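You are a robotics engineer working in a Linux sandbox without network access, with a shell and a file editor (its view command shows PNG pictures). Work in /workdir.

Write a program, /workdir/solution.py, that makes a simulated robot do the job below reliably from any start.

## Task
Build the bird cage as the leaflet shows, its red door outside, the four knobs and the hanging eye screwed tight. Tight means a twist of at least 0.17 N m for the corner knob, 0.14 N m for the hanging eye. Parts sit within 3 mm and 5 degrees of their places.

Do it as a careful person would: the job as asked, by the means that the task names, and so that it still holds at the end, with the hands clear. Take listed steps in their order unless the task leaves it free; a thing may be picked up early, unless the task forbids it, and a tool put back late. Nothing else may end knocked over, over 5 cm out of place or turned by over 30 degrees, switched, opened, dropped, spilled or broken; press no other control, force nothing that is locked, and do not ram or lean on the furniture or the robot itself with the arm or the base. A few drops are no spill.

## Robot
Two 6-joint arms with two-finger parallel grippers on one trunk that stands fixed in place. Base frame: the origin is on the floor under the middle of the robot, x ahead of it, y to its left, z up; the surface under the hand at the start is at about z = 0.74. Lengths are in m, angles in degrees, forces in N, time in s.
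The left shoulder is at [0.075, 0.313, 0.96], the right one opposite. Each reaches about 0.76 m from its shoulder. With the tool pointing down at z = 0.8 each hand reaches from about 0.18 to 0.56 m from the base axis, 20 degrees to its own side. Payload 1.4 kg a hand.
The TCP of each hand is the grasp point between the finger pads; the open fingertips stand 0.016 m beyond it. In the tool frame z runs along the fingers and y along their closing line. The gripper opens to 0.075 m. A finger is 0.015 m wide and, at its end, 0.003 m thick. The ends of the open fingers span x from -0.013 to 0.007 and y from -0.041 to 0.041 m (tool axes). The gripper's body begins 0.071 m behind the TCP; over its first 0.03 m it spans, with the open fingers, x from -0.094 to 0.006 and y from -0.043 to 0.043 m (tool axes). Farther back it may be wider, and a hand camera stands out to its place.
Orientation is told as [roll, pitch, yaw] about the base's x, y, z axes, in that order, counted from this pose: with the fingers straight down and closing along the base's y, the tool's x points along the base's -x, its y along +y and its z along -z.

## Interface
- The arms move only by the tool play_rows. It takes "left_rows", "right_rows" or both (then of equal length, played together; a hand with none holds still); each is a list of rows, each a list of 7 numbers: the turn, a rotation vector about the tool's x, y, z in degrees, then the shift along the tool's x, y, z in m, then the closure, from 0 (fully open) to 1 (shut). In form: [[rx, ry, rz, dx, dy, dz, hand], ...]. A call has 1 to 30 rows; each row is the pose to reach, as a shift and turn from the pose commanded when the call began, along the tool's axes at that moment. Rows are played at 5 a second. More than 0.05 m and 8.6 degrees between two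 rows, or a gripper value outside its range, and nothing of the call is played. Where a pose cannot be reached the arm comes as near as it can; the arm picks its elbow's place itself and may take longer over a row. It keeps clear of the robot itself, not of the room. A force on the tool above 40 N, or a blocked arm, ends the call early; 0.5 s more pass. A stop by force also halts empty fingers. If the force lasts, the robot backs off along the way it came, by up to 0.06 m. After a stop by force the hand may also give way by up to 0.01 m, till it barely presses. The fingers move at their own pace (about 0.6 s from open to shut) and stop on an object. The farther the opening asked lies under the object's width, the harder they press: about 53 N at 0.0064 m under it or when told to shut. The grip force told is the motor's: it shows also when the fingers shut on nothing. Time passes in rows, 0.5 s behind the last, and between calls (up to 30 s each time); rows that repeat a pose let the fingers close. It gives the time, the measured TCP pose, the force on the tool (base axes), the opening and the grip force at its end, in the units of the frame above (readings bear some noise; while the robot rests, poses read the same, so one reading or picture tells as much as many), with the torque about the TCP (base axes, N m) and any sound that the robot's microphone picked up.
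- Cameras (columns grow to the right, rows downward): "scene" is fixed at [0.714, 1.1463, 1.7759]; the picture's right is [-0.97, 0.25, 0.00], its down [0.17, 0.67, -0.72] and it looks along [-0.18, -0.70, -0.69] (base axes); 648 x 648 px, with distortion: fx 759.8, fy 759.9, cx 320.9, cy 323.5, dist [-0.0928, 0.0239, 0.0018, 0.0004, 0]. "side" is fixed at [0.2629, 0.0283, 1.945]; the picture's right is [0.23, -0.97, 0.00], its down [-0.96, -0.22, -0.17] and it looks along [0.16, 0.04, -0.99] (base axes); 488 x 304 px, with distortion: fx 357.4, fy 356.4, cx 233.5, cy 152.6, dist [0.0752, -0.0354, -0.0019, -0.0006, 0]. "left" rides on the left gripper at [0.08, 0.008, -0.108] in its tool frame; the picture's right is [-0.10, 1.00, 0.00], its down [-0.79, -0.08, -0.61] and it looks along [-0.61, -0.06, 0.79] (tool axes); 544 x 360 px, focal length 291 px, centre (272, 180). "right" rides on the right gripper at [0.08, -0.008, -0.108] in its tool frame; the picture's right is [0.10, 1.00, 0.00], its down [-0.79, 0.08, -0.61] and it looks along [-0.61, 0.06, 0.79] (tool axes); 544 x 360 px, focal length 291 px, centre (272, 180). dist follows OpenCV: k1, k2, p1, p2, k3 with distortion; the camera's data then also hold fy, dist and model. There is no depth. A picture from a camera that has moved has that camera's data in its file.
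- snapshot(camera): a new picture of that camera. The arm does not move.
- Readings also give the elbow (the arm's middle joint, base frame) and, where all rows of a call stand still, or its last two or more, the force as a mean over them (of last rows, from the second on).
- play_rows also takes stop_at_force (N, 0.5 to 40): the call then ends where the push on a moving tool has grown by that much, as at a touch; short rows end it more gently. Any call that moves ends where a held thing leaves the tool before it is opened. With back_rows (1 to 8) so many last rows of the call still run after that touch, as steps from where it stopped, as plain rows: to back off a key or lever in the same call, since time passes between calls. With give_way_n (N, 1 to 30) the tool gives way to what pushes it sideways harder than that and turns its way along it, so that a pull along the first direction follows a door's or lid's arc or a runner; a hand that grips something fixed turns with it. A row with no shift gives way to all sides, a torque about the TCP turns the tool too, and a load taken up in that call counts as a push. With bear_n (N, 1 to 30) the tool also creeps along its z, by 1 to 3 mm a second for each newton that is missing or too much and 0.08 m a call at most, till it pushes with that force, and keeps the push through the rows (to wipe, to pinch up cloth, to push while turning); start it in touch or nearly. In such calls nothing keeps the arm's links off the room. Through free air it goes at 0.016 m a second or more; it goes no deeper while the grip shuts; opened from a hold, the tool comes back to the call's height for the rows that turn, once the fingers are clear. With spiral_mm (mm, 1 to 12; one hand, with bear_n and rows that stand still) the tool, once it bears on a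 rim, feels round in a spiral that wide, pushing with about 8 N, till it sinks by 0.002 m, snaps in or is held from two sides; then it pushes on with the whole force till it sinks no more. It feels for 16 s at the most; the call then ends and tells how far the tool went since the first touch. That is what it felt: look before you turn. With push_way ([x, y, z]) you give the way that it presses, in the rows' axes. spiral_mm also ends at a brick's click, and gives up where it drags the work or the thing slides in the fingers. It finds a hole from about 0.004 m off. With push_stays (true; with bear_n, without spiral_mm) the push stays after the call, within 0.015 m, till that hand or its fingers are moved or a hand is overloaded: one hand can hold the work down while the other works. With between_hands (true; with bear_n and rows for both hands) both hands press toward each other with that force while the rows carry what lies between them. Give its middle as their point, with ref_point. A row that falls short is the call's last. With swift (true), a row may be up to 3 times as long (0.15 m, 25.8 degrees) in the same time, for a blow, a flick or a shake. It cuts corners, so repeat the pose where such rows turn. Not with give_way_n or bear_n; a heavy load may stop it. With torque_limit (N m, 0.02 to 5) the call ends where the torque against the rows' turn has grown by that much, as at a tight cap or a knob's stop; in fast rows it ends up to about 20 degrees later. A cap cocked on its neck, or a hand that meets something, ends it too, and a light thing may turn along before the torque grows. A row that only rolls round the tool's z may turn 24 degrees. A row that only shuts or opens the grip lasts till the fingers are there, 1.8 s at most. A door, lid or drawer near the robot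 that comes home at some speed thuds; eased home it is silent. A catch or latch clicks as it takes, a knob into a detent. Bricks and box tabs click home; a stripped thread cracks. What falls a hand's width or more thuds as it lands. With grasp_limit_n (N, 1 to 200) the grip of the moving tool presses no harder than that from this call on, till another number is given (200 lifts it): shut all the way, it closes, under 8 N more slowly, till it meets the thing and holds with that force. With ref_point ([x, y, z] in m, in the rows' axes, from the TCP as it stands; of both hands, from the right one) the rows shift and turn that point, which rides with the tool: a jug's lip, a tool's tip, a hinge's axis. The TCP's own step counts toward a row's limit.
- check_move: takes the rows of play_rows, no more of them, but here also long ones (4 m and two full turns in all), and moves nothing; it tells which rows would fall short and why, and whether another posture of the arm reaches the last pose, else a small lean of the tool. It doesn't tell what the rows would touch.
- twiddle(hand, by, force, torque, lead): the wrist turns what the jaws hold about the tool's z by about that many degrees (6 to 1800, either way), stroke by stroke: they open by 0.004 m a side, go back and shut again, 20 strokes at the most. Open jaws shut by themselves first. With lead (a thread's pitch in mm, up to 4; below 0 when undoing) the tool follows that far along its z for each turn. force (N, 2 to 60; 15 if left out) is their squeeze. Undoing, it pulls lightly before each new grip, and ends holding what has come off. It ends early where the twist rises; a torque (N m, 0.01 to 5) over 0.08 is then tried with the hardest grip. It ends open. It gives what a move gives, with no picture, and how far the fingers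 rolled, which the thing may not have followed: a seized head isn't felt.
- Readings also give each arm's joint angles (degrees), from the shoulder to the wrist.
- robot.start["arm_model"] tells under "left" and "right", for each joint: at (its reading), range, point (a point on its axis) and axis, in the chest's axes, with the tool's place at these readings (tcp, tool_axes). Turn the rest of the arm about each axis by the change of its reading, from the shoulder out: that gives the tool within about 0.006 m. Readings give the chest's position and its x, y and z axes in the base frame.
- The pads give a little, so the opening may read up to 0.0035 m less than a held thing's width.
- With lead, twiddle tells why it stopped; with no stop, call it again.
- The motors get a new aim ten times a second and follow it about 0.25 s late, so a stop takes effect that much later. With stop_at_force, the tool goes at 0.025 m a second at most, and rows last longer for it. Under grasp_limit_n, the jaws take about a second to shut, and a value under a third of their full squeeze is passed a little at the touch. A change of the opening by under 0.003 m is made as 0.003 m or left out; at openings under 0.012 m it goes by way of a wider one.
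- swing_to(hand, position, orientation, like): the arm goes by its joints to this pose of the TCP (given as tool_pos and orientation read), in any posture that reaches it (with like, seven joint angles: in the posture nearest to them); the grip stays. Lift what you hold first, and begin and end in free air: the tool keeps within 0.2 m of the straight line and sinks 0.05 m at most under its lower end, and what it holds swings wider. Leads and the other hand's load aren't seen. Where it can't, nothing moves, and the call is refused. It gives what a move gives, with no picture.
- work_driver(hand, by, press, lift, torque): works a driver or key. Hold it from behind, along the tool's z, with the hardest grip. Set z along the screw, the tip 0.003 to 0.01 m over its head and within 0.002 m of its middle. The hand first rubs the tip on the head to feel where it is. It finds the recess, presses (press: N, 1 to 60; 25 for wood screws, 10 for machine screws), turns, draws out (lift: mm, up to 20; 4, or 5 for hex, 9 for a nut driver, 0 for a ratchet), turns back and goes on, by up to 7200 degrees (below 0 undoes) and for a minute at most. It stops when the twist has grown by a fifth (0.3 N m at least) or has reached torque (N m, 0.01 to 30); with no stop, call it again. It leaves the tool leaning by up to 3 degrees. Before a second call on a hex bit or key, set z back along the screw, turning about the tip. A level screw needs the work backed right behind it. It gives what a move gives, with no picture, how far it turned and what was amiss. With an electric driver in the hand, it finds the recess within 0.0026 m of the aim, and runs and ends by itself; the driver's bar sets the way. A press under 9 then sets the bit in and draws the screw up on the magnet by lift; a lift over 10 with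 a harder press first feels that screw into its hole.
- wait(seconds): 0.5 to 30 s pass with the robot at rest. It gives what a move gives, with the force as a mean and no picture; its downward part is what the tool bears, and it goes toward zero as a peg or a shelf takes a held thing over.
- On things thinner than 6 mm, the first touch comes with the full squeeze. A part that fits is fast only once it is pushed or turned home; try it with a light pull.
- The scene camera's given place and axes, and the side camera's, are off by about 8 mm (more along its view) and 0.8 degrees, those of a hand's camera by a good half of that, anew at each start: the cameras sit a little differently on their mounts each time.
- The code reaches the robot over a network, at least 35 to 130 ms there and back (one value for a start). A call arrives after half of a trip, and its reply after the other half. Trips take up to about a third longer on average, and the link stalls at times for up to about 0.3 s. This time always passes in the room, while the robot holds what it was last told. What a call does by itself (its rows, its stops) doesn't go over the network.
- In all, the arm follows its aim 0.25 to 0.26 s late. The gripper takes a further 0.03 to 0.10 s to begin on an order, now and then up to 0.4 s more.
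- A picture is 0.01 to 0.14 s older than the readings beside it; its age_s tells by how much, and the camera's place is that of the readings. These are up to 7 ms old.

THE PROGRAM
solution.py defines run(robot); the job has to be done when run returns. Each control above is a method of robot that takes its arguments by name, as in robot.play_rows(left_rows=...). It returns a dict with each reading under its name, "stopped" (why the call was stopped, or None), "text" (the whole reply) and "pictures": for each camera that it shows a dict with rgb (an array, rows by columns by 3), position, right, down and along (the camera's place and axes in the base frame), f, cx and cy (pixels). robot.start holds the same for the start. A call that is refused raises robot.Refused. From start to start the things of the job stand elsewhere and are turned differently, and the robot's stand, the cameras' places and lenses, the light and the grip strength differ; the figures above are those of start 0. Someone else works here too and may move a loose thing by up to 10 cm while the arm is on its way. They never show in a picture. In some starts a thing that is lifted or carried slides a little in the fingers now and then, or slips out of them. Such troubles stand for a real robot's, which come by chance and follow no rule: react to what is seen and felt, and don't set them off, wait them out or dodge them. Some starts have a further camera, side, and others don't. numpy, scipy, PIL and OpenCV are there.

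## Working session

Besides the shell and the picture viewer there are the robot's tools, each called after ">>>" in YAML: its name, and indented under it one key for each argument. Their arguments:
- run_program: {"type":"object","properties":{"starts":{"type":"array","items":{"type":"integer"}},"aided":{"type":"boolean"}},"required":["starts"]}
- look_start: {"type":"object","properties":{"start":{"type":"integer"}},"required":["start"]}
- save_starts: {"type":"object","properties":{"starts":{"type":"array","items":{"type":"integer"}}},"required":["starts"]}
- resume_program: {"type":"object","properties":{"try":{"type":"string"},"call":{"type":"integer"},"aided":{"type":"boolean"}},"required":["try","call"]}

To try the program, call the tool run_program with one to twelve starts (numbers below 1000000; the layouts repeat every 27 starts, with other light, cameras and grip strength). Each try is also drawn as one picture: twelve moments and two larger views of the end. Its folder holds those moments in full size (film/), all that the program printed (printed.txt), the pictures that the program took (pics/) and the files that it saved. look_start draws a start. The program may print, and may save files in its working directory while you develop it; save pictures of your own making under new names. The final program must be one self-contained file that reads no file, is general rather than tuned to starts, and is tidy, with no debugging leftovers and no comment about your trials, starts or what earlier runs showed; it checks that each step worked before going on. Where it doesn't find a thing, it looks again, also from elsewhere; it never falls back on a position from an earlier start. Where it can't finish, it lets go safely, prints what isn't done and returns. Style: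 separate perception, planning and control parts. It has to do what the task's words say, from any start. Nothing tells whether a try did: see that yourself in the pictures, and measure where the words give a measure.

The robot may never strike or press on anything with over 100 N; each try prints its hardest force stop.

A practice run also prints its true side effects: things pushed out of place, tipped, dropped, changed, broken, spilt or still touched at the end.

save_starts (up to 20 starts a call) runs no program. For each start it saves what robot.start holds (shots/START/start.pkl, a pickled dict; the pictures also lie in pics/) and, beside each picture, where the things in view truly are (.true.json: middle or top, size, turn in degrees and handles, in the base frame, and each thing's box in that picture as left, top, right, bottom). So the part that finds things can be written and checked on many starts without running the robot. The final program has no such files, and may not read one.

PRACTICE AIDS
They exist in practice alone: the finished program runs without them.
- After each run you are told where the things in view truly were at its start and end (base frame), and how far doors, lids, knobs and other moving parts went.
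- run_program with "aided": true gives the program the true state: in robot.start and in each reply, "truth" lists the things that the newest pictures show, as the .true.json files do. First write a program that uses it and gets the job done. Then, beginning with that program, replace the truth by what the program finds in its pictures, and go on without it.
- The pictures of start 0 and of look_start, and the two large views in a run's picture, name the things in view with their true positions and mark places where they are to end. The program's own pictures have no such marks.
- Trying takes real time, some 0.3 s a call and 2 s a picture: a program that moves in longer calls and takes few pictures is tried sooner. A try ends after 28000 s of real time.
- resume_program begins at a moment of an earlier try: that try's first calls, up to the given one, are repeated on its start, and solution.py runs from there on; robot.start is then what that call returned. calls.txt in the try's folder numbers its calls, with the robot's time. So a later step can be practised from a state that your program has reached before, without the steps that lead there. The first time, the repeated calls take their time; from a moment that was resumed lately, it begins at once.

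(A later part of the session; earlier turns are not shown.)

```bash
cd /workdir; cat src/i_ctrl.py
```

```text
# ---------------------------------------------------------------------------- control

FRICTION_LAG = np.array([0.22, 0.5, 0.4, 0.25, 0.33, 0.28]) * DEG
SCREW_GRIP = 28


def eased(count):
    """Shares of a way for so many rows, starting and ending slowly."""
    share = np.arange(1, count + 1) / count
    return share * share * (3 - 2 * share)


def paced(start, end, pace):
    """Poses for rows along a straight line, at about pace metres a row."""
    step = gap(end, start)
    length = max(np.linalg.norm(step[:3]), 0.3 * np.linalg.norm(step[3:]))
    return np.array([nudge(start, step * share) for share in eased(int(1.5 * length / pace) + 3)])


class Rig:
    """Drives the robot's arms to true joint angles, and keeps the world's tools up to date."""

    def __init__(self, robot, world):
        self.robot, self.world = robot, world
        self.nominal = {hand: Kinematics(hand) for hand in HANDS}
        self.aim, self.anchored, self.heading = {}, {}, {hand: np.zeros(6) for hand in HANDS}
        self.closure = {hand: max(1 - robot.start[f"{hand}_opening"] / FULL_OPENING, 0.0) for hand in HANDS}
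        self.asked = {hand: FULL_OPENING for hand in HANDS}
        self.note(robot.start)

    def note(self, reply, ways=None):
        self.reply = {name: value for name, value in reply.items() if name != "pictures"}
        for hand, tool in self.world.tools.items():
            R = Rotation.from_euler("xyz", reply[f"{hand}_orientation"], degrees=True).as_matrix() @ TOOL_DOWN
            reading = self.nominal[hand].inverse(pose(reply[f"{hand}_tool_pos"], R))
            if np.isnan(reading).any():
                reading = np.delete(reply[f"{hand}_joint angles"], 2) * DEG
            tool.read(reading, reply[f"{hand}_opening"], (ways or {}).get(hand, ()))

    def snapshot(self, camera):
        return self.world.take(camera, self.robot.snapshot(camera=camera)["pictures"][camera])

    def anchor(self, hand):
        """Makes the pose that is commanded a known one: that at which the hand stands."""
        self.aim[hand], self.anchored[hand] = self.world.tools[hand].reading, True
        T = self.nominal[hand].forward(self.aim[hand])
        angles = Rotation.from_matrix(T[:3, :3] @ TOOL_DOWN).as_euler("xyz", degrees=True)
        try:
            self.note(self.robot.swing_to(hand=hand, position=T[:3, 3].tolist(), orientation=angles.tolist()))
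        except self.robot.Refused:
            pass

    def send(self, aims, ways=None, **options):
        """Plays one call of rows through joint readings, given by hand; tells why it was stopped, if it was."""
        for hand, q in aims.items():
            steps = inv(self.nominal[hand].forward(self.aim[hand])) @ self.nominal[hand].forward(np.array(q))
            options[f"{hand}_rows"] = [[*(rotvec(step[:3, :3]) / DEG).tolist(), *step[:3, 3].tolist(), float(self.closure[hand])]
                                       for step in steps]
        reply = self.robot.play_rows(**options)
        self.note(reply, ways)
        astray = reply["stopped"] or any("out of reach" in name for name in reply)
        for hand, q in aims.items():
            self.aim[hand] = self.world.tools[hand].reading if astray else q[-1]
            self.anchored[hand] &= not astray
        return reply["stopped"]

    def lead(self, hand, q, trim):
        """For rows of true joint angles, what the joints are to read and the aims that lead them there against their friction."""
        tool = self.world.tools[hand]
        headings, lashes = [self.heading[hand]], [tool.lash]
        for step in np.diff(np.vstack([tool.joints(), q]), axis=0):
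            headings.append(np.clip(headings[-1] + step / (0.2 * DEG), -1, 1))
            lashes.append(np.clip(lashes[-1] + step / (0.3 * DEG), -1, 1))
        readings, self.heading[hand] = tool.readings_at(q, np.array(lashes[1:])), headings[-1]
        return readings, np.clip(readings + FRICTION_LAG * headings[1:] + trim, LIMITS[:, 0] + 0.2 * DEG, LIMITS[:, 1] - 0.2 * DEG)

    def follow(self, rows, trim=0.0, **options):
        """Goes through rows of true joint angles, given by hand; tells why it was stopped, if it was."""
        if np.isnan(list(rows.values())).any():
            raise Trouble(f"the {' or '.join(rows)} arm cannot reach")
        led = {hand: self.lead(hand, q, trim) for hand, q in rows.items()}
        for first in range(0, len(next(iter(rows.values()))), 30):
            ways, aims = ({hand: pair[k][first:first + 30] for hand, pair in led.items()} for k in (0, 1))
            stopped = self.send(aims, ways, **options)
            if stopped:
                self.heading |= {hand: np.zeros(6) for hand in rows}
                return stopped
        return None

    def rows(self, hand, corners, pace):
        """Joint angles for rows along straight legs in joint space, at about pace metres a row."""
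        arm, rows = self.world.tools[hand].arm, []
        for a, b in zip(corners, corners[1:]):
            poses = arm.forward(np.linspace(a, b, 9))
            steps = np.array([gap(U, T) for T, U in zip(poses, poses[1:])])
            length = 8 * max(np.linalg.norm(steps[:, :3], axis=1).max(), 0.3 * np.linalg.norm(steps[:, 3:], axis=1).max())
            rows.append(a + (b - a) * eased(int(1.5 * length / pace) + 2)[:, None])
        return np.vstack(rows)

    def line(self, hand, start, end, pace):
        """Joint angles for rows along a straight line of the tool."""
        return self.world.tools[hand].arm.inverse(paced(start, end, pace))

    def bear(self, holds, start, end, pace):
        """Moves a thing that both hands hold from one pose to another."""
        way = paced(start, end, pace)
        stopped = self.follow({hand: self.world.tools[hand].arm.inverse(way @ grasp.tool) for hand, grasp in holds})
        if stopped:
            raise Trouble(f"the arms were stopped: {stopped}")

    def move(self, hand, q, trim=0.0):
        stopped = self.follow({hand: q}, trim)
        if stopped:
            raise Trouble(f"the {hand} arm was stopped: {stopped}")

    def travel(self, hand, corners):
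        """Goes along a path through free air."""
        tool = self.world.tools[hand]
        if not self.anchored[hand] or np.abs(self.aim[hand] - tool.reading).max() > 2 * DEG and not self.world.held(hand):
            log("ANCHOR", hand, (self.aim[hand] - tool.reading) / DEG)
            self.anchor(hand)
        self.move(hand, self.rows(hand, corners, 0.036))

    def glide(self, hand, end, pace=0.012, trim=0.0):
        """Moves the tool straight to a pose."""
        self.move(hand, self.line(hand, self.world.tools[hand].pose(), end, pace), trim)

    def swoop(self, hand, top, hover, end, trim):
        """Comes straight from one pose through a second to a third, each joint moving, so that its lag repeats."""
        arm = self.world.tools[hand].arm
        q, stroke = self.line(hand, top, end, 0.006), arm.inverse(hover) - arm.inverse(top)
        way = np.where(stroke > -0.3 * DEG, 1, -1)
        share = np.linalg.norm(arm.forward(q)[:, :3, 3] - top[:3, 3], axis=1) / np.linalg.norm(gap(hover, top)[:3])
        q -= np.outer(np.maximum(1 - share / 0.8, 0), way * np.maximum(2.2 * FRICTION_LAG + 0.2 * DEG - way * stroke, 0))
        back = self.line(hand, self.world.tools[hand].pose(), arm.forward(q[0]), 0.014)
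        self.move(hand, np.vstack([back, q[:1], q]), trim)

    def miss(self, hand, T):
        """By how much the joints fall short of those for the pose T."""
        tool = self.world.tools[hand]
        return tool.arm.inverse(T) - tool.joints()

    def open(self, hand, opening):
        self.closure[hand], self.asked[hand] = float(np.clip(1 - opening / FULL_OPENING, 0, 1)), opening
        if abs(self.world.tools[hand].opening - opening) > 0.001:
            self.send({hand: [self.aim[hand]] * 2}, grasp_limit_n=200)

    def shut(self, hand, force):
        """Shuts the fingers, and gives the opening at which they stop."""
        self.closure[hand] = 1.0
        self.send({hand: [self.aim[hand]] * 3}, grasp_limit_n=200 if force > 50 else force)
        return self.world.tools[hand].opening
```

```bash
cd /workdir; cat src/j_job.py
```

```text
# ---------------------------------------------------------------------------- control: finding and handling the parts

def home(arm):
    return arm.inverse(pose((0.29, 0.06 + 0.33 * arm.side, 1.11), tool_axes(45 * DEG, -15 * DEG * arm.side)))


class Worker:
    """Looks at, picks up, passes on and sets down the parts."""

    def __init__(self, robot):
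        self.world = World()
        self.rig, self.planner, self.finder = Rig(robot, self.world), Planner(self.world), Finder(self.world)
        self.things, self.tools = self.world.things, self.world.tools
        self.fixed = [name for name in robot.start["pictures"] if name not in HANDS]

    def look(self, camera):
        """Takes a picture and fits to it what is known; where little fits, the arm's calibration is put in doubt."""
        picture = self.rig.snapshot(camera)
        picture.supports = self.world.observe(picture)
        standing = [thing for thing in picture.supports if thing.line()[-1].parent is self.world.room]
        if camera in HANDS and len(standing) > 2 and np.mean([picture.supports[thing] for thing in standing]) < 0.24:
            self.world.retry(picture, standing, lambda: self.tools[camera].strain(0.8 * DEG, 0.6 * DEG))
        if max(picture.supports.values(), default=0) > PLAIN:
            for thing in standing:
                thing.misses = thing.misses + 1 if picture.supports[thing] < SUPPORTED / 2.5 else 0
        return picture

    def go(self, hand, goal):
        """Moves an arm to joint angles by a free path, sending the other arm home if it is in the way."""
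        tool, idle = self.tools[hand], other(hand)
        blocked = self.planner.space(arm=idle).clearance(tool.arm, goal, tool.opening, self.planner.load(hand))[0] < 0.002
        corners = None if blocked else self.planner.path(hand, goal)
        if corners is None and travel(self.tools[idle].joints(), home(self.tools[idle].arm)) > 0.02:
            away = self.planner.path(idle, home(self.tools[idle].arm))
            if away is not None:
                self.rig.travel(idle, away)
        corners = self.planner.path(hand, goal) if corners is None else corners
        if corners is None:
            raise Trouble(f"the {hand} arm finds no free path")
        self.rig.travel(hand, corners)

    def go_home(self, hand):
        if travel(self.tools[hand].joints(), home(self.tools[hand].arm)) > 0.02:
            self.go(hand, home(self.tools[hand].arm))

    def make_room(self, hand, poses, opening):
        """Sends the other arm home if it is near where this one has to go."""
        tool, idle = self.tools[hand], self.tools[other(hand)]
        centres, radii = idle.arm.body(idle.joints(), idle.opening, self.planner.load(idle.hand))
        if Space([], centres[0], radii).clearance(tool.arm, tool.arm.inverse(np.array(poses)), opening, self.planner.load(hand),
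                                                  own=False).min() < 0.03:
            self.go_home(idle.hand)

    def peer(self, hand, points, wanted):
        """Takes the picture by a hand that shows most of what is wanted of some points, if there is one that shows enough."""
        space, options = self.planner.space(arm=other(hand)), []
        for target in self.world.rng.choice(points, 8, p=wanted / wanted.sum()):
            steep = [view for view in zip(*self.planner.views(hand, target, (0.2, 0.38), space, 500)) if view[1][2, 2] < -0.55]
            options += [(wanted @ self.world.plainness(self.world.imagine(hand, *view), points), view[0]) for view in steep[:24:3]]
        for gain, q in sorted(options, key=lambda option: -option[0])[:4]:
            corners = self.planner.path(hand, q) if gain > 2.5 else None
            if corners is not None:
                self.rig.travel(hand, corners)
                return self.look(hand)
        return None

    def tour(self, near=np.zeros(3), within=9.0):
        """Has the free hands take pictures of the table, or of a part of it, until they have shown its spots about twice."""
        spots = itertools.product(np.arange(-0.33, 0.2, 0.045), np.arange(-0.58, 0.6, 0.045), [0.018])
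        points, pictures = apply(self.things["table"].pose(), list(spots)), []
        wanted = 1e-6 + (np.linalg.norm(points[:, :2] - near[:2], axis=1) < within) * np.where(points[:, 0] < 0.7, 1.0, 0.3)
        for hand in [hand for hand in HANDS if not self.world.held(hand)]:
            own, before = points[:, 1] * self.tools[hand].arm.side > -0.15, len(pictures)
            while len(pictures) < before + 7 and (picture := self.peer(hand, points[own], wanted[own])):
                pictures.append(picture)
                wanted *= 1 - 0.75 * self.world.plainness(picture, points)
            self.go_home(hand)
        return pictures

    def survey(self, start):
        """Finds the furniture and the parts, and learns on them how the arms and the cameras are off."""
        for hand in HANDS:
            self.world.sight_fingers(hand, start["pictures"][hand])
            self.rig.anchor(hand)
        for hand in HANDS:
            self.go_home(hand)
        pictures = [self.rig.snapshot(name) for name in self.fixed]
        rack, table = self.things["rack"], self.things["table"]
        if self.finder.find([rack], pictures, 2.0, looks=FULL_RACK):
            raise Trouble("the rack is not to be seen")
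        for name, local in SLOTS.items():
            self.things[name].reset(rack, local, spread((0.5, 0.5, 0.1), (0.3, 0.3, 0.5 if "perch" not in name else 5)))
            self.things[name].known = True
        table.reset(rack, TABLE_FROM_RACK, spread((1.5, 1.5, 0.1), (0.02, 0.02, 0.1)))
        table.known = True
        for picture in pictures:
            self.world.observe(picture)
        big = [self.things[name] for name in ("leaflet", "base", "roof", "tray")]
        for _ in range(2):
            lost = [thing for thing in big if not thing.known]
            self.finder.find([thing for thing in lost if thing.kind.pinches], pictures, 3.0)
            self.finder.find([thing for thing in lost if not thing.kind.pinches], pictures, 3.0,
                             near=apply(table.pose(), (0.2, 0, 0)), askew=25 * DEG)
            for picture in pictures[:len(self.fixed)]:
                self.world.observe(picture, lost)
            self.planner.surveyed = all(thing.known for thing in big)
            pictures += self.tour() if len(pictures) == len(self.fixed) else []
        for kinds in (("cup", "door"), ("knob",), ("eye",)):
            self.finder.find([thing for kind in kinds for thing in self.world.all(kind)], pictures, 2.0)
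        for thing in self.things.values():
            if not thing.known:
                self.seek(thing)
        self.planner.surveyed = True

    def confirm(self, hand, thing):
        """Looks at a thing, which someone may have moved, and gives it up as lost if it is nowhere near."""
        if thing.parent is not self.world.room:
            self.look(hand)
            return
        thing.loosen(spread((2.5, 2.5, 0), (0, 0, 1.5)), thing.kind.middle)
        picture, near, looks = self.look(hand), thing.middle(), self.world.assembly(thing)
        for widen in (lambda: thing.loosen(spread((8, 8, 1), (2, 2, 12)), thing.kind.middle),
                      lambda: self.finder.find([thing], [picture], 2.0, near=near, within=0.11, looks=looks)):
            if picture.supports.get(thing, 1) < PLAIN:
                self.world.retry(picture, self.world.family(thing), widen)
        if picture.supports.get(thing, 1) < 1.3 * SUPPORTED:
            self.lose(thing)
            raise Trouble(f"the {thing.name} is not where it was")

    def lose(self, thing):
        thing.attach(self.world.room)
        thing.known = False

    def seek(self, thing):
        """Searches for a thing that has been moved or has fallen, round its last place and then all over the table."""
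        near, looks = thing.middle(), self.world.assembly(thing)
        thing.known = False
        for within in (0.15, 9.0, 9.0):
            pictures = self.tour(near, within) + [self.look(name) for name in self.fixed]
            if not self.finder.find([thing], pictures, 2.0, near=near, within=within, looks=looks):
                break
        else:
            raise Trouble(f"the {thing.name} is not to be seen")
        log("found", thing.name, thing.middle() * 1000, near * 1000, round(tilt_of(thing.pose()) / DEG))

    def withdraw(self, hand):
        """Takes a hand out of a tight place: up with what it holds, else by the freest way."""
        tool, thing = self.tools[hand], self.world.held(hand)
        if thing and not thing.grasp.fills(tool.opening):
            self.lose(thing)
        elif thing:
            self.rig.glide(hand, shifted(tool.pose(), self.planner.site(thing, thing.pose(), 0.0).lift * EZ))
        space, T = self.planner.space(arm=other(hand)), tool.pose()
        if not self.world.held(hand) and space.clearance(tool.arm, tool.joints(), tool.opening)[0] < MARGIN:
            self.rig.open(hand, max(tool.opening, self.rig.asked[hand]))
            ends = [T] + [shifted(backed(T, back), up * EZ) for back, up in ((0.04, 0), (0.03, 0.03), (0, 0.04))]
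            gaps = [np.nan_to_num(space.clearance(tool.arm, tool.arm.inverse(line(T, end, 8)), tool.opening), nan=-1.0) for end in ends]
            self.rig.glide(hand, ends[np.argmax([row.mean() + 3 * row.min() for row in gaps])])

    def catch_up(self, needed):
        """Seeks the loose things that pictures have failed to show, and the cage and a needed thing if they are lost."""
        for thing in self.things.values():
            if thing.known and thing.misses > 1 and thing.parent is self.world.room and thing.kind.pinches:
                with contextlib.suppress(Trouble):
                    self.seek(thing)
        for thing in (self.things["base"], needed):
            if not thing.known:
                self.seek(thing)

    def persist(self, step, thing, *args, tries=7):
        """Carries out a step with a thing, starting it afresh after each trouble."""
        for tries_left in reversed(range(tries)):
            try:
                self.catch_up(thing)
                step(thing, *args)
                checkpoint(self, thing.name)
                return
            except Trouble as trouble:
                log("TROUBLE", trouble)
                for hand in HANDS:
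                    with contextlib.suppress(Trouble):
                        self.withdraw(hand)
                if not tries_left:
                    raise
                if isinstance(trouble, NoWay) and step != self.put_aside and thing.name != "base":
                    with contextlib.suppress(Trouble):
                        self.persist(self.put_aside, thing, tries=1)

    def approach(self, thing, hand, place, opening):
        """Takes the open fingers by sight to a tool pose, which is a function of what is seen of a thing."""
        tool, trim, planned = self.tools[hand], np.zeros(6), place()
        if not isinstance(thing.parent, Tool):
            self.make_room(hand, [backed(planned, STANDOFF), planned, shifted(planned, 0.1 * EZ)], opening)
        self.rig.open(hand, opening)
        self.go(hand, tool.arm.inverse(backed(planned, STANDOFF)))
        for back in (0.024, 0):
            self.confirm(hand, thing)
            move, q = gap(place(), planned), tool.arm.inverse(line(tool.pose(), place(), 4)[1:])
            if (np.linalg.norm(move[:3]) > 0.016 or np.linalg.norm(move[3:]) > 20 * DEG
                    or not self.planner.space([thing]).clearance(tool.arm, q, opening).min() > -0.002):
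                raise Trouble(f"the {thing.name} is not as it was thought to be")
            self.rig.glide(hand, backed(place(), back), trim=trim)
            trim += 0.7 * self.rig.miss(hand, backed(place(), back))

    def pick(self, thing, hold):
        """Goes to a thing and shuts a hand on it."""
        hand, grasp = hold
        self.approach(thing, hand, lambda: thing.pose() @ grasp.tool, grasp.opening)
        at = mm(gap(inv(grasp.tool) @ inv(thing.pose()) @ self.tools[hand].pose(), np.eye(4)))
        opening = self.rig.shut(hand, grasp.force)
        log("at", at, round((opening - grasp.width) * 1000, 1))
        if grasp.flat is None and opening > grasp.width / 2:
            opening = grasp.width = self.rig.shut(hand, grasp.force)
        if not grasp.fills(opening):
            self.rig.open(hand, grasp.opening)
            if not isinstance(thing.parent, Tool):
                self.lose(thing)
            raise Trouble(f"the {hand} hand missed the {thing.name}")
        self.world.grip(thing, hold)

    def regard(self, camera, thing):
        """Looks at a held thing, and seeks it more widely if it does not show where it is thought to be."""
        picture = self.look(camera)
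        for size in (3, 9):
            if picture.supports.get(thing, 1) < 0.8 * PLAIN:
                self.world.retry(picture, [thing], lambda: (thing.parent.strain(0.7 * DEG), thing.loosen(
                    spread((size, 0.5, size), (3, 1.5 * size, 3)), thing.grasp.centre)))
        log("   ", camera, round(picture.supports.get(thing, -1), 2), tru(self, thing))
        return picture.supports

    def check_hold(self, thing):
        """Looks how a thing now sits in the fingers."""
        hand = thing.parent.hand
        if not thing.grasp.fills(self.tools[hand].opening):
            raise Trouble(f"the {thing.name} slipped out")
        before = thing.local
        thing.loosen(spread((0.7, 0.1, 0.7), (0.3, 1.5, 0.3) if thing.grasp.flat else 1.5), thing.grasp.centre)
        self.regard(hand, thing)
        log("hold", mm(gap(thing.local, before)))

    def let_go(self, hand, opening):
        self.rig.open(hand, opening)
        self.tools[hand].strain(0.2 * DEG)
        self.rig.glide(hand, backed(self.tools[hand].pose(), STANDOFF), 0.02)

    def carry(self, thing, T):
        """Takes a held thing to a pose by a free path."""
        tool = thing.parent
        self.go(tool.hand, tool.arm.inverse(T @ inv(thing.local)))
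        self.check_hold(thing)

    def set_down(self, thing, site):
        """Lowers a held thing onto the table or the rack and leaves it there."""
        hand, rough = thing.parent.hand, 1 if site.kind == "table" else 15
        self.rig.glide(hand, shifted(site.pose, -0.0015 * EZ) @ inv(thing.local))
        thing.attach(self.world.room)
        if site.rest is None:
            thing.loosen(spread((1.5, 1.5, 3), 3), thing.grasp.centre)
            self.world.expect(thing, self.world.room, site.pose, spread((50, 50, 0.1 * rough), (0.07 * rough, 0.07 * rough, 30)))
        else:
            thing.reset(self.world.room, site.rest, spread((3, 3, 0.1), (0.1, 0.1, 8)))
        self.let_go(hand, thing.grasp.opening)
        self.confirm(hand, thing)

    def bring(self, thing, goals, liking=0.0, rough=False):
        """Brings a thing to one of the goal sites, or over it if it is a seat, changing the hold as needed; gives that site."""
        legs = self.planner.route(thing, goals, liking, rough)
        if legs is None:
            raise NoWay(f"there is no way to bring the {thing.name} to its place")
        for hold, site in legs:
            if not isinstance(thing.parent, Tool):
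                lift = self.planner.site(thing, thing.pose()).lift
                self.pick(thing, hold)
                self.rig.glide(hold.hand, shifted(self.tools[hold.hand].pose(), lift * EZ))
                self.check_hold(thing)
            elif thing.parent.hand != hold.hand:
                giver, opening = thing.parent.hand, thing.grasp.opening
                self.pick(thing, hold)
                self.let_go(giver, opening)
                self.go_home(giver)
            self.carry(thing, shifted(site.pose, site.lift * EZ + site.aside))
            if site.kind in ("table", "rack"):
                self.set_down(thing, site)
        return site

    def put_aside(self, thing):
        """Sets a thing down nearby where the cage leaves it in reach: on its foot if it has one, or at the worst as it lies."""
        lying = max(thing.kind.rests, key=lambda rest: rest[2, :3] @ thing.pose()[2, :3])
        for rests, rough in ((thing.kind.stands, False), ([lying], True)):
            sites = self.planner.resting_sites(thing, rests if thing.parent is not self.things["rack"] else [])
            sites.sort(key=lambda site: np.linalg.norm(site.pose[:2, 3] - thing.middle()[:2]) + 0.8 * abs(site.pose[0, 3] - 0.38))
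            sites = list(itertools.islice((site for site in sites[:120] if self.planner.in_reach(thing, site.pose)), 30)) * 4
            with contextlib.suppress(NoWay):
                if sites:
                    goals = sites if rough else [self.planner.leaning(thing, site) for site in sites]
                    return self.bring(thing, goals, np.array([2 * tilt_of(site.pose) for site in sites]), rough)
        raise NoWay(f"there is no way to set the {thing.name} aside")
```

```bash
cd /workdir; cat src/k_fit.py src/l_job.py
```

```text
# ---------------------------------------------------------------------------- control: putting in and screwing on

class Fitter(Worker):
    """Puts the parts into their seats, and screws them tight."""

    def jostle(self):
        """Allows for the cage's having been pushed a little."""
        self.things["base"].loosen(spread((0.4, 0.4, 0), (0, 0, 0.25)))

    def mind_cage(self, supports):
        """Gives the cage up as lost if a picture that should show it does not."""
        base = self.things["base"]
        seen = [supports[one] for one in self.world.family(base) if one in supports and one.kind.radius > 0.06]
        if seen and max(seen) < 1.3 * SUPPORTED and np.mean(seen) < SUPPORTED:
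            self.lose(base)
            raise Trouble("the cage is not where it was")

    def watch(self, thing, target, poses):
        """Sends the free hand to where its camera best shows a held thing and what it goes into."""
        hand, idle = thing.parent.hand, other(thing.parent.hand)
        space = self.planner.space(arm=hand, poses=self.tools[hand].arm.inverse(np.array(poses)))
        q, cameras = self.planner.views(idle, thing.pose()[:3, 3], (0.12, 0.26 + thing.kind.radius), space, 6000, 200)
        chosen = self.world.rng.permutation(len(q))[:30]
        doubts = [self.world.foresee(idle, q[i], cameras[i], thing, self.world.family(target)) for i in chosen]
        log("views", len(q), np.sort(doubts)[:5] * 1000)
        for i in chosen[np.argsort(doubts)[:3]]:
            corners = self.planner.path(idle, q[i])
            if corners is not None:
                self.rig.travel(idle, corners)
                return

    def locate(self, thing, target, poses):
        """Looks from side to side until it is known well enough where a held part is over its target."""
        hand = thing.parent.hand
        for _ in range(3):
            self.watch(thing, target, poses)
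            self.mind_cage(self.regard(other(hand), thing))
            self.regard(hand, thing)
            log("  doubt", round(self.world.doubt(thing, target) * 1000, 2))
            if self.world.doubt(thing, target) < 0.0007:
                break

    def insert(self, thing, target, seat, way):
        """Lowers a held part into a seat on a target, and leaves it there."""
        tool, hand, mouth = thing.parent, thing.parent.hand, way.mouth
        trim = np.zeros(6)

        def goal(height, share=0.0):
            return target.pose() @ pose(height * EZ + share * way.aside) @ seat @ inv(thing.local)

        def offset():
            return gap(inv(target.pose()) @ thing.pose(), seat)

        def height():
            tool.strain(0.3 * DEG)
            self.jostle()
            thing.loosen(spread((0.5, 0.1, 0.5), 1), thing.grasp.centre)
            for camera in (other(hand), hand):
                self.regard(camera, thing)
            log("  seen", mm(offset()))
            return offset()[2]

        for attempt in range(9):
            hover = goal(mouth + (0.005 if attempt else 0.009), 0.3)
            self.rig.swoop(hand, goal(mouth + HEADROOM, 0.6), hover, hover, trim)
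            trim += self.rig.miss(hand, hover) / (1.3 + attempt / 2)
            log("hover", mm(offset()))
            if attempt % 3 == 0:
                self.locate(thing, target, [goal(z) for z in np.linspace(way.thread, mouth + HEADROOM, 5)])
            else:
                self.regard(other(hand), thing)
            log("  seen", mm(offset()))
            self.rig.swoop(hand, goal(mouth + HEADROOM, 0.3), goal(mouth + 0.005), goal(mouth - 0.006), trim)
            log("down", mm(offset()))
            if height() < max(mouth - 0.003, (mouth + way.thread) / 2):
                break
            tool.strain(0.3 * DEG)
        else:
            raise Trouble(f"the {thing.name} does not go in")
        for beyond in (0.002, 0.006, 0.012):
            self.rig.glide(hand, goal(way.thread - beyond), 0.008, trim)
            log("bottom", mm(offset()), self.rig.reply[f"{hand}_contact_force"])
            if height() < way.thread + 0.0025:
                break
        thing.attach(target)
        thing.loosen(spread((1, 1, 2), 1.5))
        self.let_go(hand, thing.grasp.opening)
        self.jostle()
        for camera in (other(hand), hand):
            self.look(camera)
        log("  left", mm(offset()), tru(self, thing))

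    def seated(self, thing, target, seats, way):
        """Whether a part that no hand holds is down in one of the seats."""
        local = inv(target.pose()) @ thing.pose()
        return not isinstance(thing.parent, Tool) and any(
            np.linalg.norm(local[:2, 3] - seat[:2, 3]) < 0.004 and local[2, 3] - seat[2, 3] < way.thread + 0.0035
            and tilt_of(local) < (12 if way.thread else 4) * DEG for seat in seats)

    def fit(self, thing, target, seats, way, liking=None):
        """Takes a part to one of the given seats on a target and puts it in."""
        if not self.seated(thing, target, seats, way):
            turns_ = [pose(R=rot_z(k * 15 * DEG)) for k in range(24)] if way.thread else thing.kind.twins[::len(thing.kind.twins) // 8 or 1]
            choices = [seat @ turn for seat in seats for turn in turns_]
            goals = [self.planner.site(thing, target.pose() @ pose(way.thread * EZ) @ seat, way.mouth - way.thread + HEADROOM,
                                       target.pose()[:3, :3] @ way.aside) for seat in choices]
            site = self.bring(thing, goals, np.repeat(liking, len(turns_)) if liking else 0.0)
            checkpoint(self, "over")
            self.insert(thing, target, next(seat for seat, goal in zip(choices, goals) if goal is site), way)
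            if not self.seated(thing, target, seats, way):
                raise Trouble(f"the {thing.name} is not down in its seat")
        thing.attach(target)

    def tighten(self, thing, seat, twist):
        """Screws a part that sits on its thread down to its seat, stroke by stroke, until it takes more than a given twist."""
        base, ring = self.things["base"], thing.kind is KINDS["eye"]
        (hand, grasp), start, swing = self.planner.strokes(thing, base.pose() @ seat)
        log("strokes", hand, round(tilt_of(grasp.tool @ pose(R=TOOL_DOWN)) / DEG), start / DEG, swing / DEG)
        tool, end, trim = self.tools[hand], start - swing, np.zeros(6)

        def place(angle):
            local = pose((*(thing.local[:2, 3] + seat[:2, 3]) / 2, max(thing.local[2, 3], seat[2, 3])), rot_z(angle))
            return base.pose() @ local @ grasp.tool

        def grip_angle():
            """The angle farthest from the stroke's end at which the pads meet the part squarely."""
            return start - (start - yaw_of(thing.local) + 12 * DEG) % (math.pi / 2) + 12 * DEG if ring else start

        def sweep(a, b, step, **options):
            angles = a + (b - a) * eased(int(1.5 * abs(b - a) / step) + 2)
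            return self.rig.follow({hand: tool.arm.inverse(np.array([place(angle) for angle in angles]))}, trim, **options)

        def reached():
            return yaw_of(inv(base.pose()) @ tool.pose() @ inv(grasp.tool))

        def torque():
            return self.rig.reply[f"{hand}_wrist_torque"][2]

        self.approach(thing, hand, lambda: place(grip_angle()), grasp.opening)
        turned_, idle, firm = 0.0, [0.07], 0
        for stroke in range(int(10 * 2 * math.pi / swing)):
            angle = first = grip_angle()
            opening = self.rig.shut(hand, SCREW_GRIP)
            if min(abs(opening - hold[2]) for hold in thing.kind.pinches[:2]) > 0.005:
                self.let_go(hand, grasp.opening)
                raise Trouble(f"the {hand} hand missed the {thing.name}")
            if not firm:
                stopped = sweep(first, end, (5 if ring else 8) * DEG, torque_limit=twist)
                angle = first + wrap(reached() - first + swing / 2) - swing / 2
                firm = int(bool(stopped) or torque() > np.median(idle) + 0.8 * twist)
                idle += [] if firm else [torque()]
            readings = []
            while firm and angle > end + 2 * DEG and sum(reading > np.median(idle) + 1.45 * twist for reading in readings) < 2:
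                sweep(angle, angle - 3 * DEG, 3 * DEG)
                angle -= 3 * DEG
                readings.append(torque())
            tight = sum(reading > np.median(idle) + 1.45 * twist for reading in readings) >= 2
            firm = firm and max(readings, default=1) > np.median(idle) + 0.7 * twist
            turned_ += first - angle
            log(" stroke", stroke, round(opening * 1000, 1), round(turned_ / DEG), round(torque(), 2), np.array(readings), mm(gap(tool.pose(), place(angle))),
                self.rig.reply[f"{hand}_contact_force"])
            self.rig.open(hand, grasp.opening)
            thing.local = shifted(thing.local @ pose(R=rot_z(angle - first)), -PITCH * (first - angle) / (2 * math.pi) * EZ)
            thing.loosen(spread((0.1, 0.1, 0.3), (0.3, 0.3, 6)))
            if tight:
                break
            self.rig.move(hand, tool.arm.inverse(np.array([place(a) for a in np.linspace(
                angle, grip_angle(), int(abs(grip_angle() - angle) / (7 * DEG)) + 3)[1:]])), trim)
            trim += 0.3 * self.rig.miss(hand, place(grip_angle()))
            if ring or stroke % 4 == 1:
                self.jostle()
                self.look(hand)
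                log("     ", mm(gap(thing.local, seat)))
        self.let_go(hand, grasp.opening)
        self.jostle()
        thing.loosen(spread((0.3, 0.3, 1.5), 1))
        self.look(hand)
        log("  screwed", mm(gap(thing.local, seat)))
        if not tight or thing.local[2, 3] - seat[2, 3] > 0.0035:
            raise Trouble(f"the {thing.name} does not come tight on its seat")


# ---------------------------------------------------------------------------- the job

RANK = {"knob": 1, "short": -3, "cup": 1, "perch": 1}


class Builder(Fitter):
    """Builds the cage in the order of the leaflet."""

    def loose_parts(self):
        parts = [thing for thing in self.world.known() if thing.parent is self.world.room and thing.kind.pinches and thing.name != "base"]
        return sorted(parts, key=lambda thing: thing.kind.radius)

    def in_the_way(self, spot):
        space = Space([(CAGE, spot)])
        return [thing for thing in self.loose_parts()
                if space.gaps(carried(thing.kind, thing.pose())[None, :, :3], thing.kind.balls[:, 3])[0] < 0.012]

    def choose_spot(self):
        """A place for the cage that both arms reach, with little in the way."""
        x = max(0.40, self.things["table"].pose()[0, 3] - 0.27)
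        most = min(self.things["rack"].pose()[1, 3] - 0.265, 0.03)
        return min((flat_pose(x, y, CAGE_YAW) for y in np.linspace(min(most, -0.01), most, 5)),
                   key=lambda T: sum(0.5 + 10 * thing.kind.radius for thing in self.in_the_way(T)) + 20 * abs(T[1, 3]))

    def gather(self):
        """Fetches, as far as it can be done now, the parts that the cage would shut in."""
        for thing in self.loose_parts():
            if abs(thing.middle()[1]) < 0.25 and not self.planner.in_reach(thing, thing.pose()):
                with contextlib.suppress(Trouble):
                    self.persist(self.put_aside, thing, tries=2)

    def clear_spot(self, spot):
        """Takes away what lies where the cage is to stand; the tray goes into the base if there is no other room for it."""
        for thing in self.in_the_way(spot):
            with contextlib.suppress(Trouble):
                self.persist(self.put_aside, thing, tries=2)
        for thing in self.in_the_way(spot):
            self.persist(self.build_in if thing.name == "tray" else self.put_aside, thing)

    def place_base(self, base, spot):
        """Carries the base to its spot, with a hand on each of two rods."""
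        holds, way = self.planner.carriage(base, [spot @ twin for twin in base.kind.twins])
        for hand, grasp in holds:
            self.approach(base, hand, lambda: base.pose() @ grasp.tool, grasp.opening)
        if not all([grasp.fills(self.rig.shut(hand, grasp.force)) for hand, grasp in holds]):
            raise Trouble("a hand missed the base")
        try:
            for start, end in zip((base.pose(), *way[1:-1]), way[1:-1]):
                self.rig.bear(holds, start, end, 0.014)
        finally:
            hand, grasp = holds[0]
            over = self.tools[hand].pose() @ inv(grasp.tool) if self.rig.reply["stopped"] else way[-2]
            base.reset(self.world.room, flat_pose(*over[:2, 3], yaw_of(over)), spread((5, 5, 0.1), (0.05, 0.05, 3)))
            self.rig.bear(holds, over, shifted(base.pose(), -0.002 * EZ), 0.008)
            for hand, grasp in holds:
                self.rig.open(hand, grasp.opening)
        for hand, grasp in holds:
            self.let_go(hand, grasp.opening)
        for hand in HANDS:
            self.confirm(hand, base)
        base.local = base.kind.nearest_twin(base.local, spot)
        miss = gap(base.pose(), spot)
        log("base", mm(miss), tru(self, base))
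        if np.linalg.norm(miss[:2]) > 0.02 or abs(miss[5]) > 8 * DEG:
            raise Trouble("the base has not come to its place")

    def empty_seats(self, thing):
        """The seats for a part's kind that no other part has taken, the farthest from the left arm first."""
        base, kind = self.things["base"], thing.name.split()[0]
        taken = [one.local[:2, 3] for one in self.world.all(kind) if one.parent is base and one is not thing]
        seats = [seat for seat in SEATS[kind] if all(np.linalg.norm(seat[:2, 3] - place) > 0.02 for place in taken)]
        return sorted(seats, key=lambda seat: -np.linalg.norm((base.pose() @ seat)[:2, 3] - (0.06, 0.3)))

    def build_in(self, thing):
        """Fits a part to an empty seat of its kind."""
        kind, seats = thing.name.split()[0], self.empty_seats(thing)
        self.fit(thing, self.things["doorway" if kind == "door" else "base"], seats, WAYS[kind],
                 [RANK.get(kind, 3) * rank for rank in range(len(seats))])

    def screw_on(self, thing):
        self.build_in(thing)
        seat = min(self.empty_seats(thing), key=lambda seat: np.linalg.norm(seat[:3, 3] - thing.local[:3, 3]))
        self.tighten(thing, seat, TWISTS[thing.name.split()[0]])

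    def park(self, doorway):
        """Lays the doorway on the short panels' empty holders, where it no longer hides the long panel."""
        self.bring(doorway, [Site(self.things["rack"].pose() @ local, 0.03, "rack") for local in SHELF])

    def steps(self):
        """The steps after the base, in their order."""
        every, knobs = self.world.all, sorted(self.world.all("knob"), key=lambda knob: -abs(knob.middle()[1]))
        return ([(self.build_in, thing) for kind in ("tray", "cup", "perch", "post", "short") for thing in every(kind)]
                + [(self.park, self.things["doorway"])]
                + [(self.build_in, self.things[name]) for name in ("long", "doorway", "door", "roof")]
                + [(self.screw_on, thing) for thing in knobs + every("eye")])

    def build(self, start):
        self.survey(start)
        checkpoint(self, "survey")
        self.assemble()

    def assemble(self):
        spot = self.choose_spot()
        self.planner.reserved = [(CAGE, spot)]
        log("site", spot[:2, 3], [t.name for t in self.in_the_way(spot)])
        self.gather()
        self.clear_spot(spot)
        self.persist(self.place_base, self.things["base"], spot)
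        self.gather()
        for step, thing in self.steps():
            self.persist(step, thing)
        for hand in HANDS:
            self.go_home(hand)


def run(robot):
    Builder(robot).build(robot.start)
```

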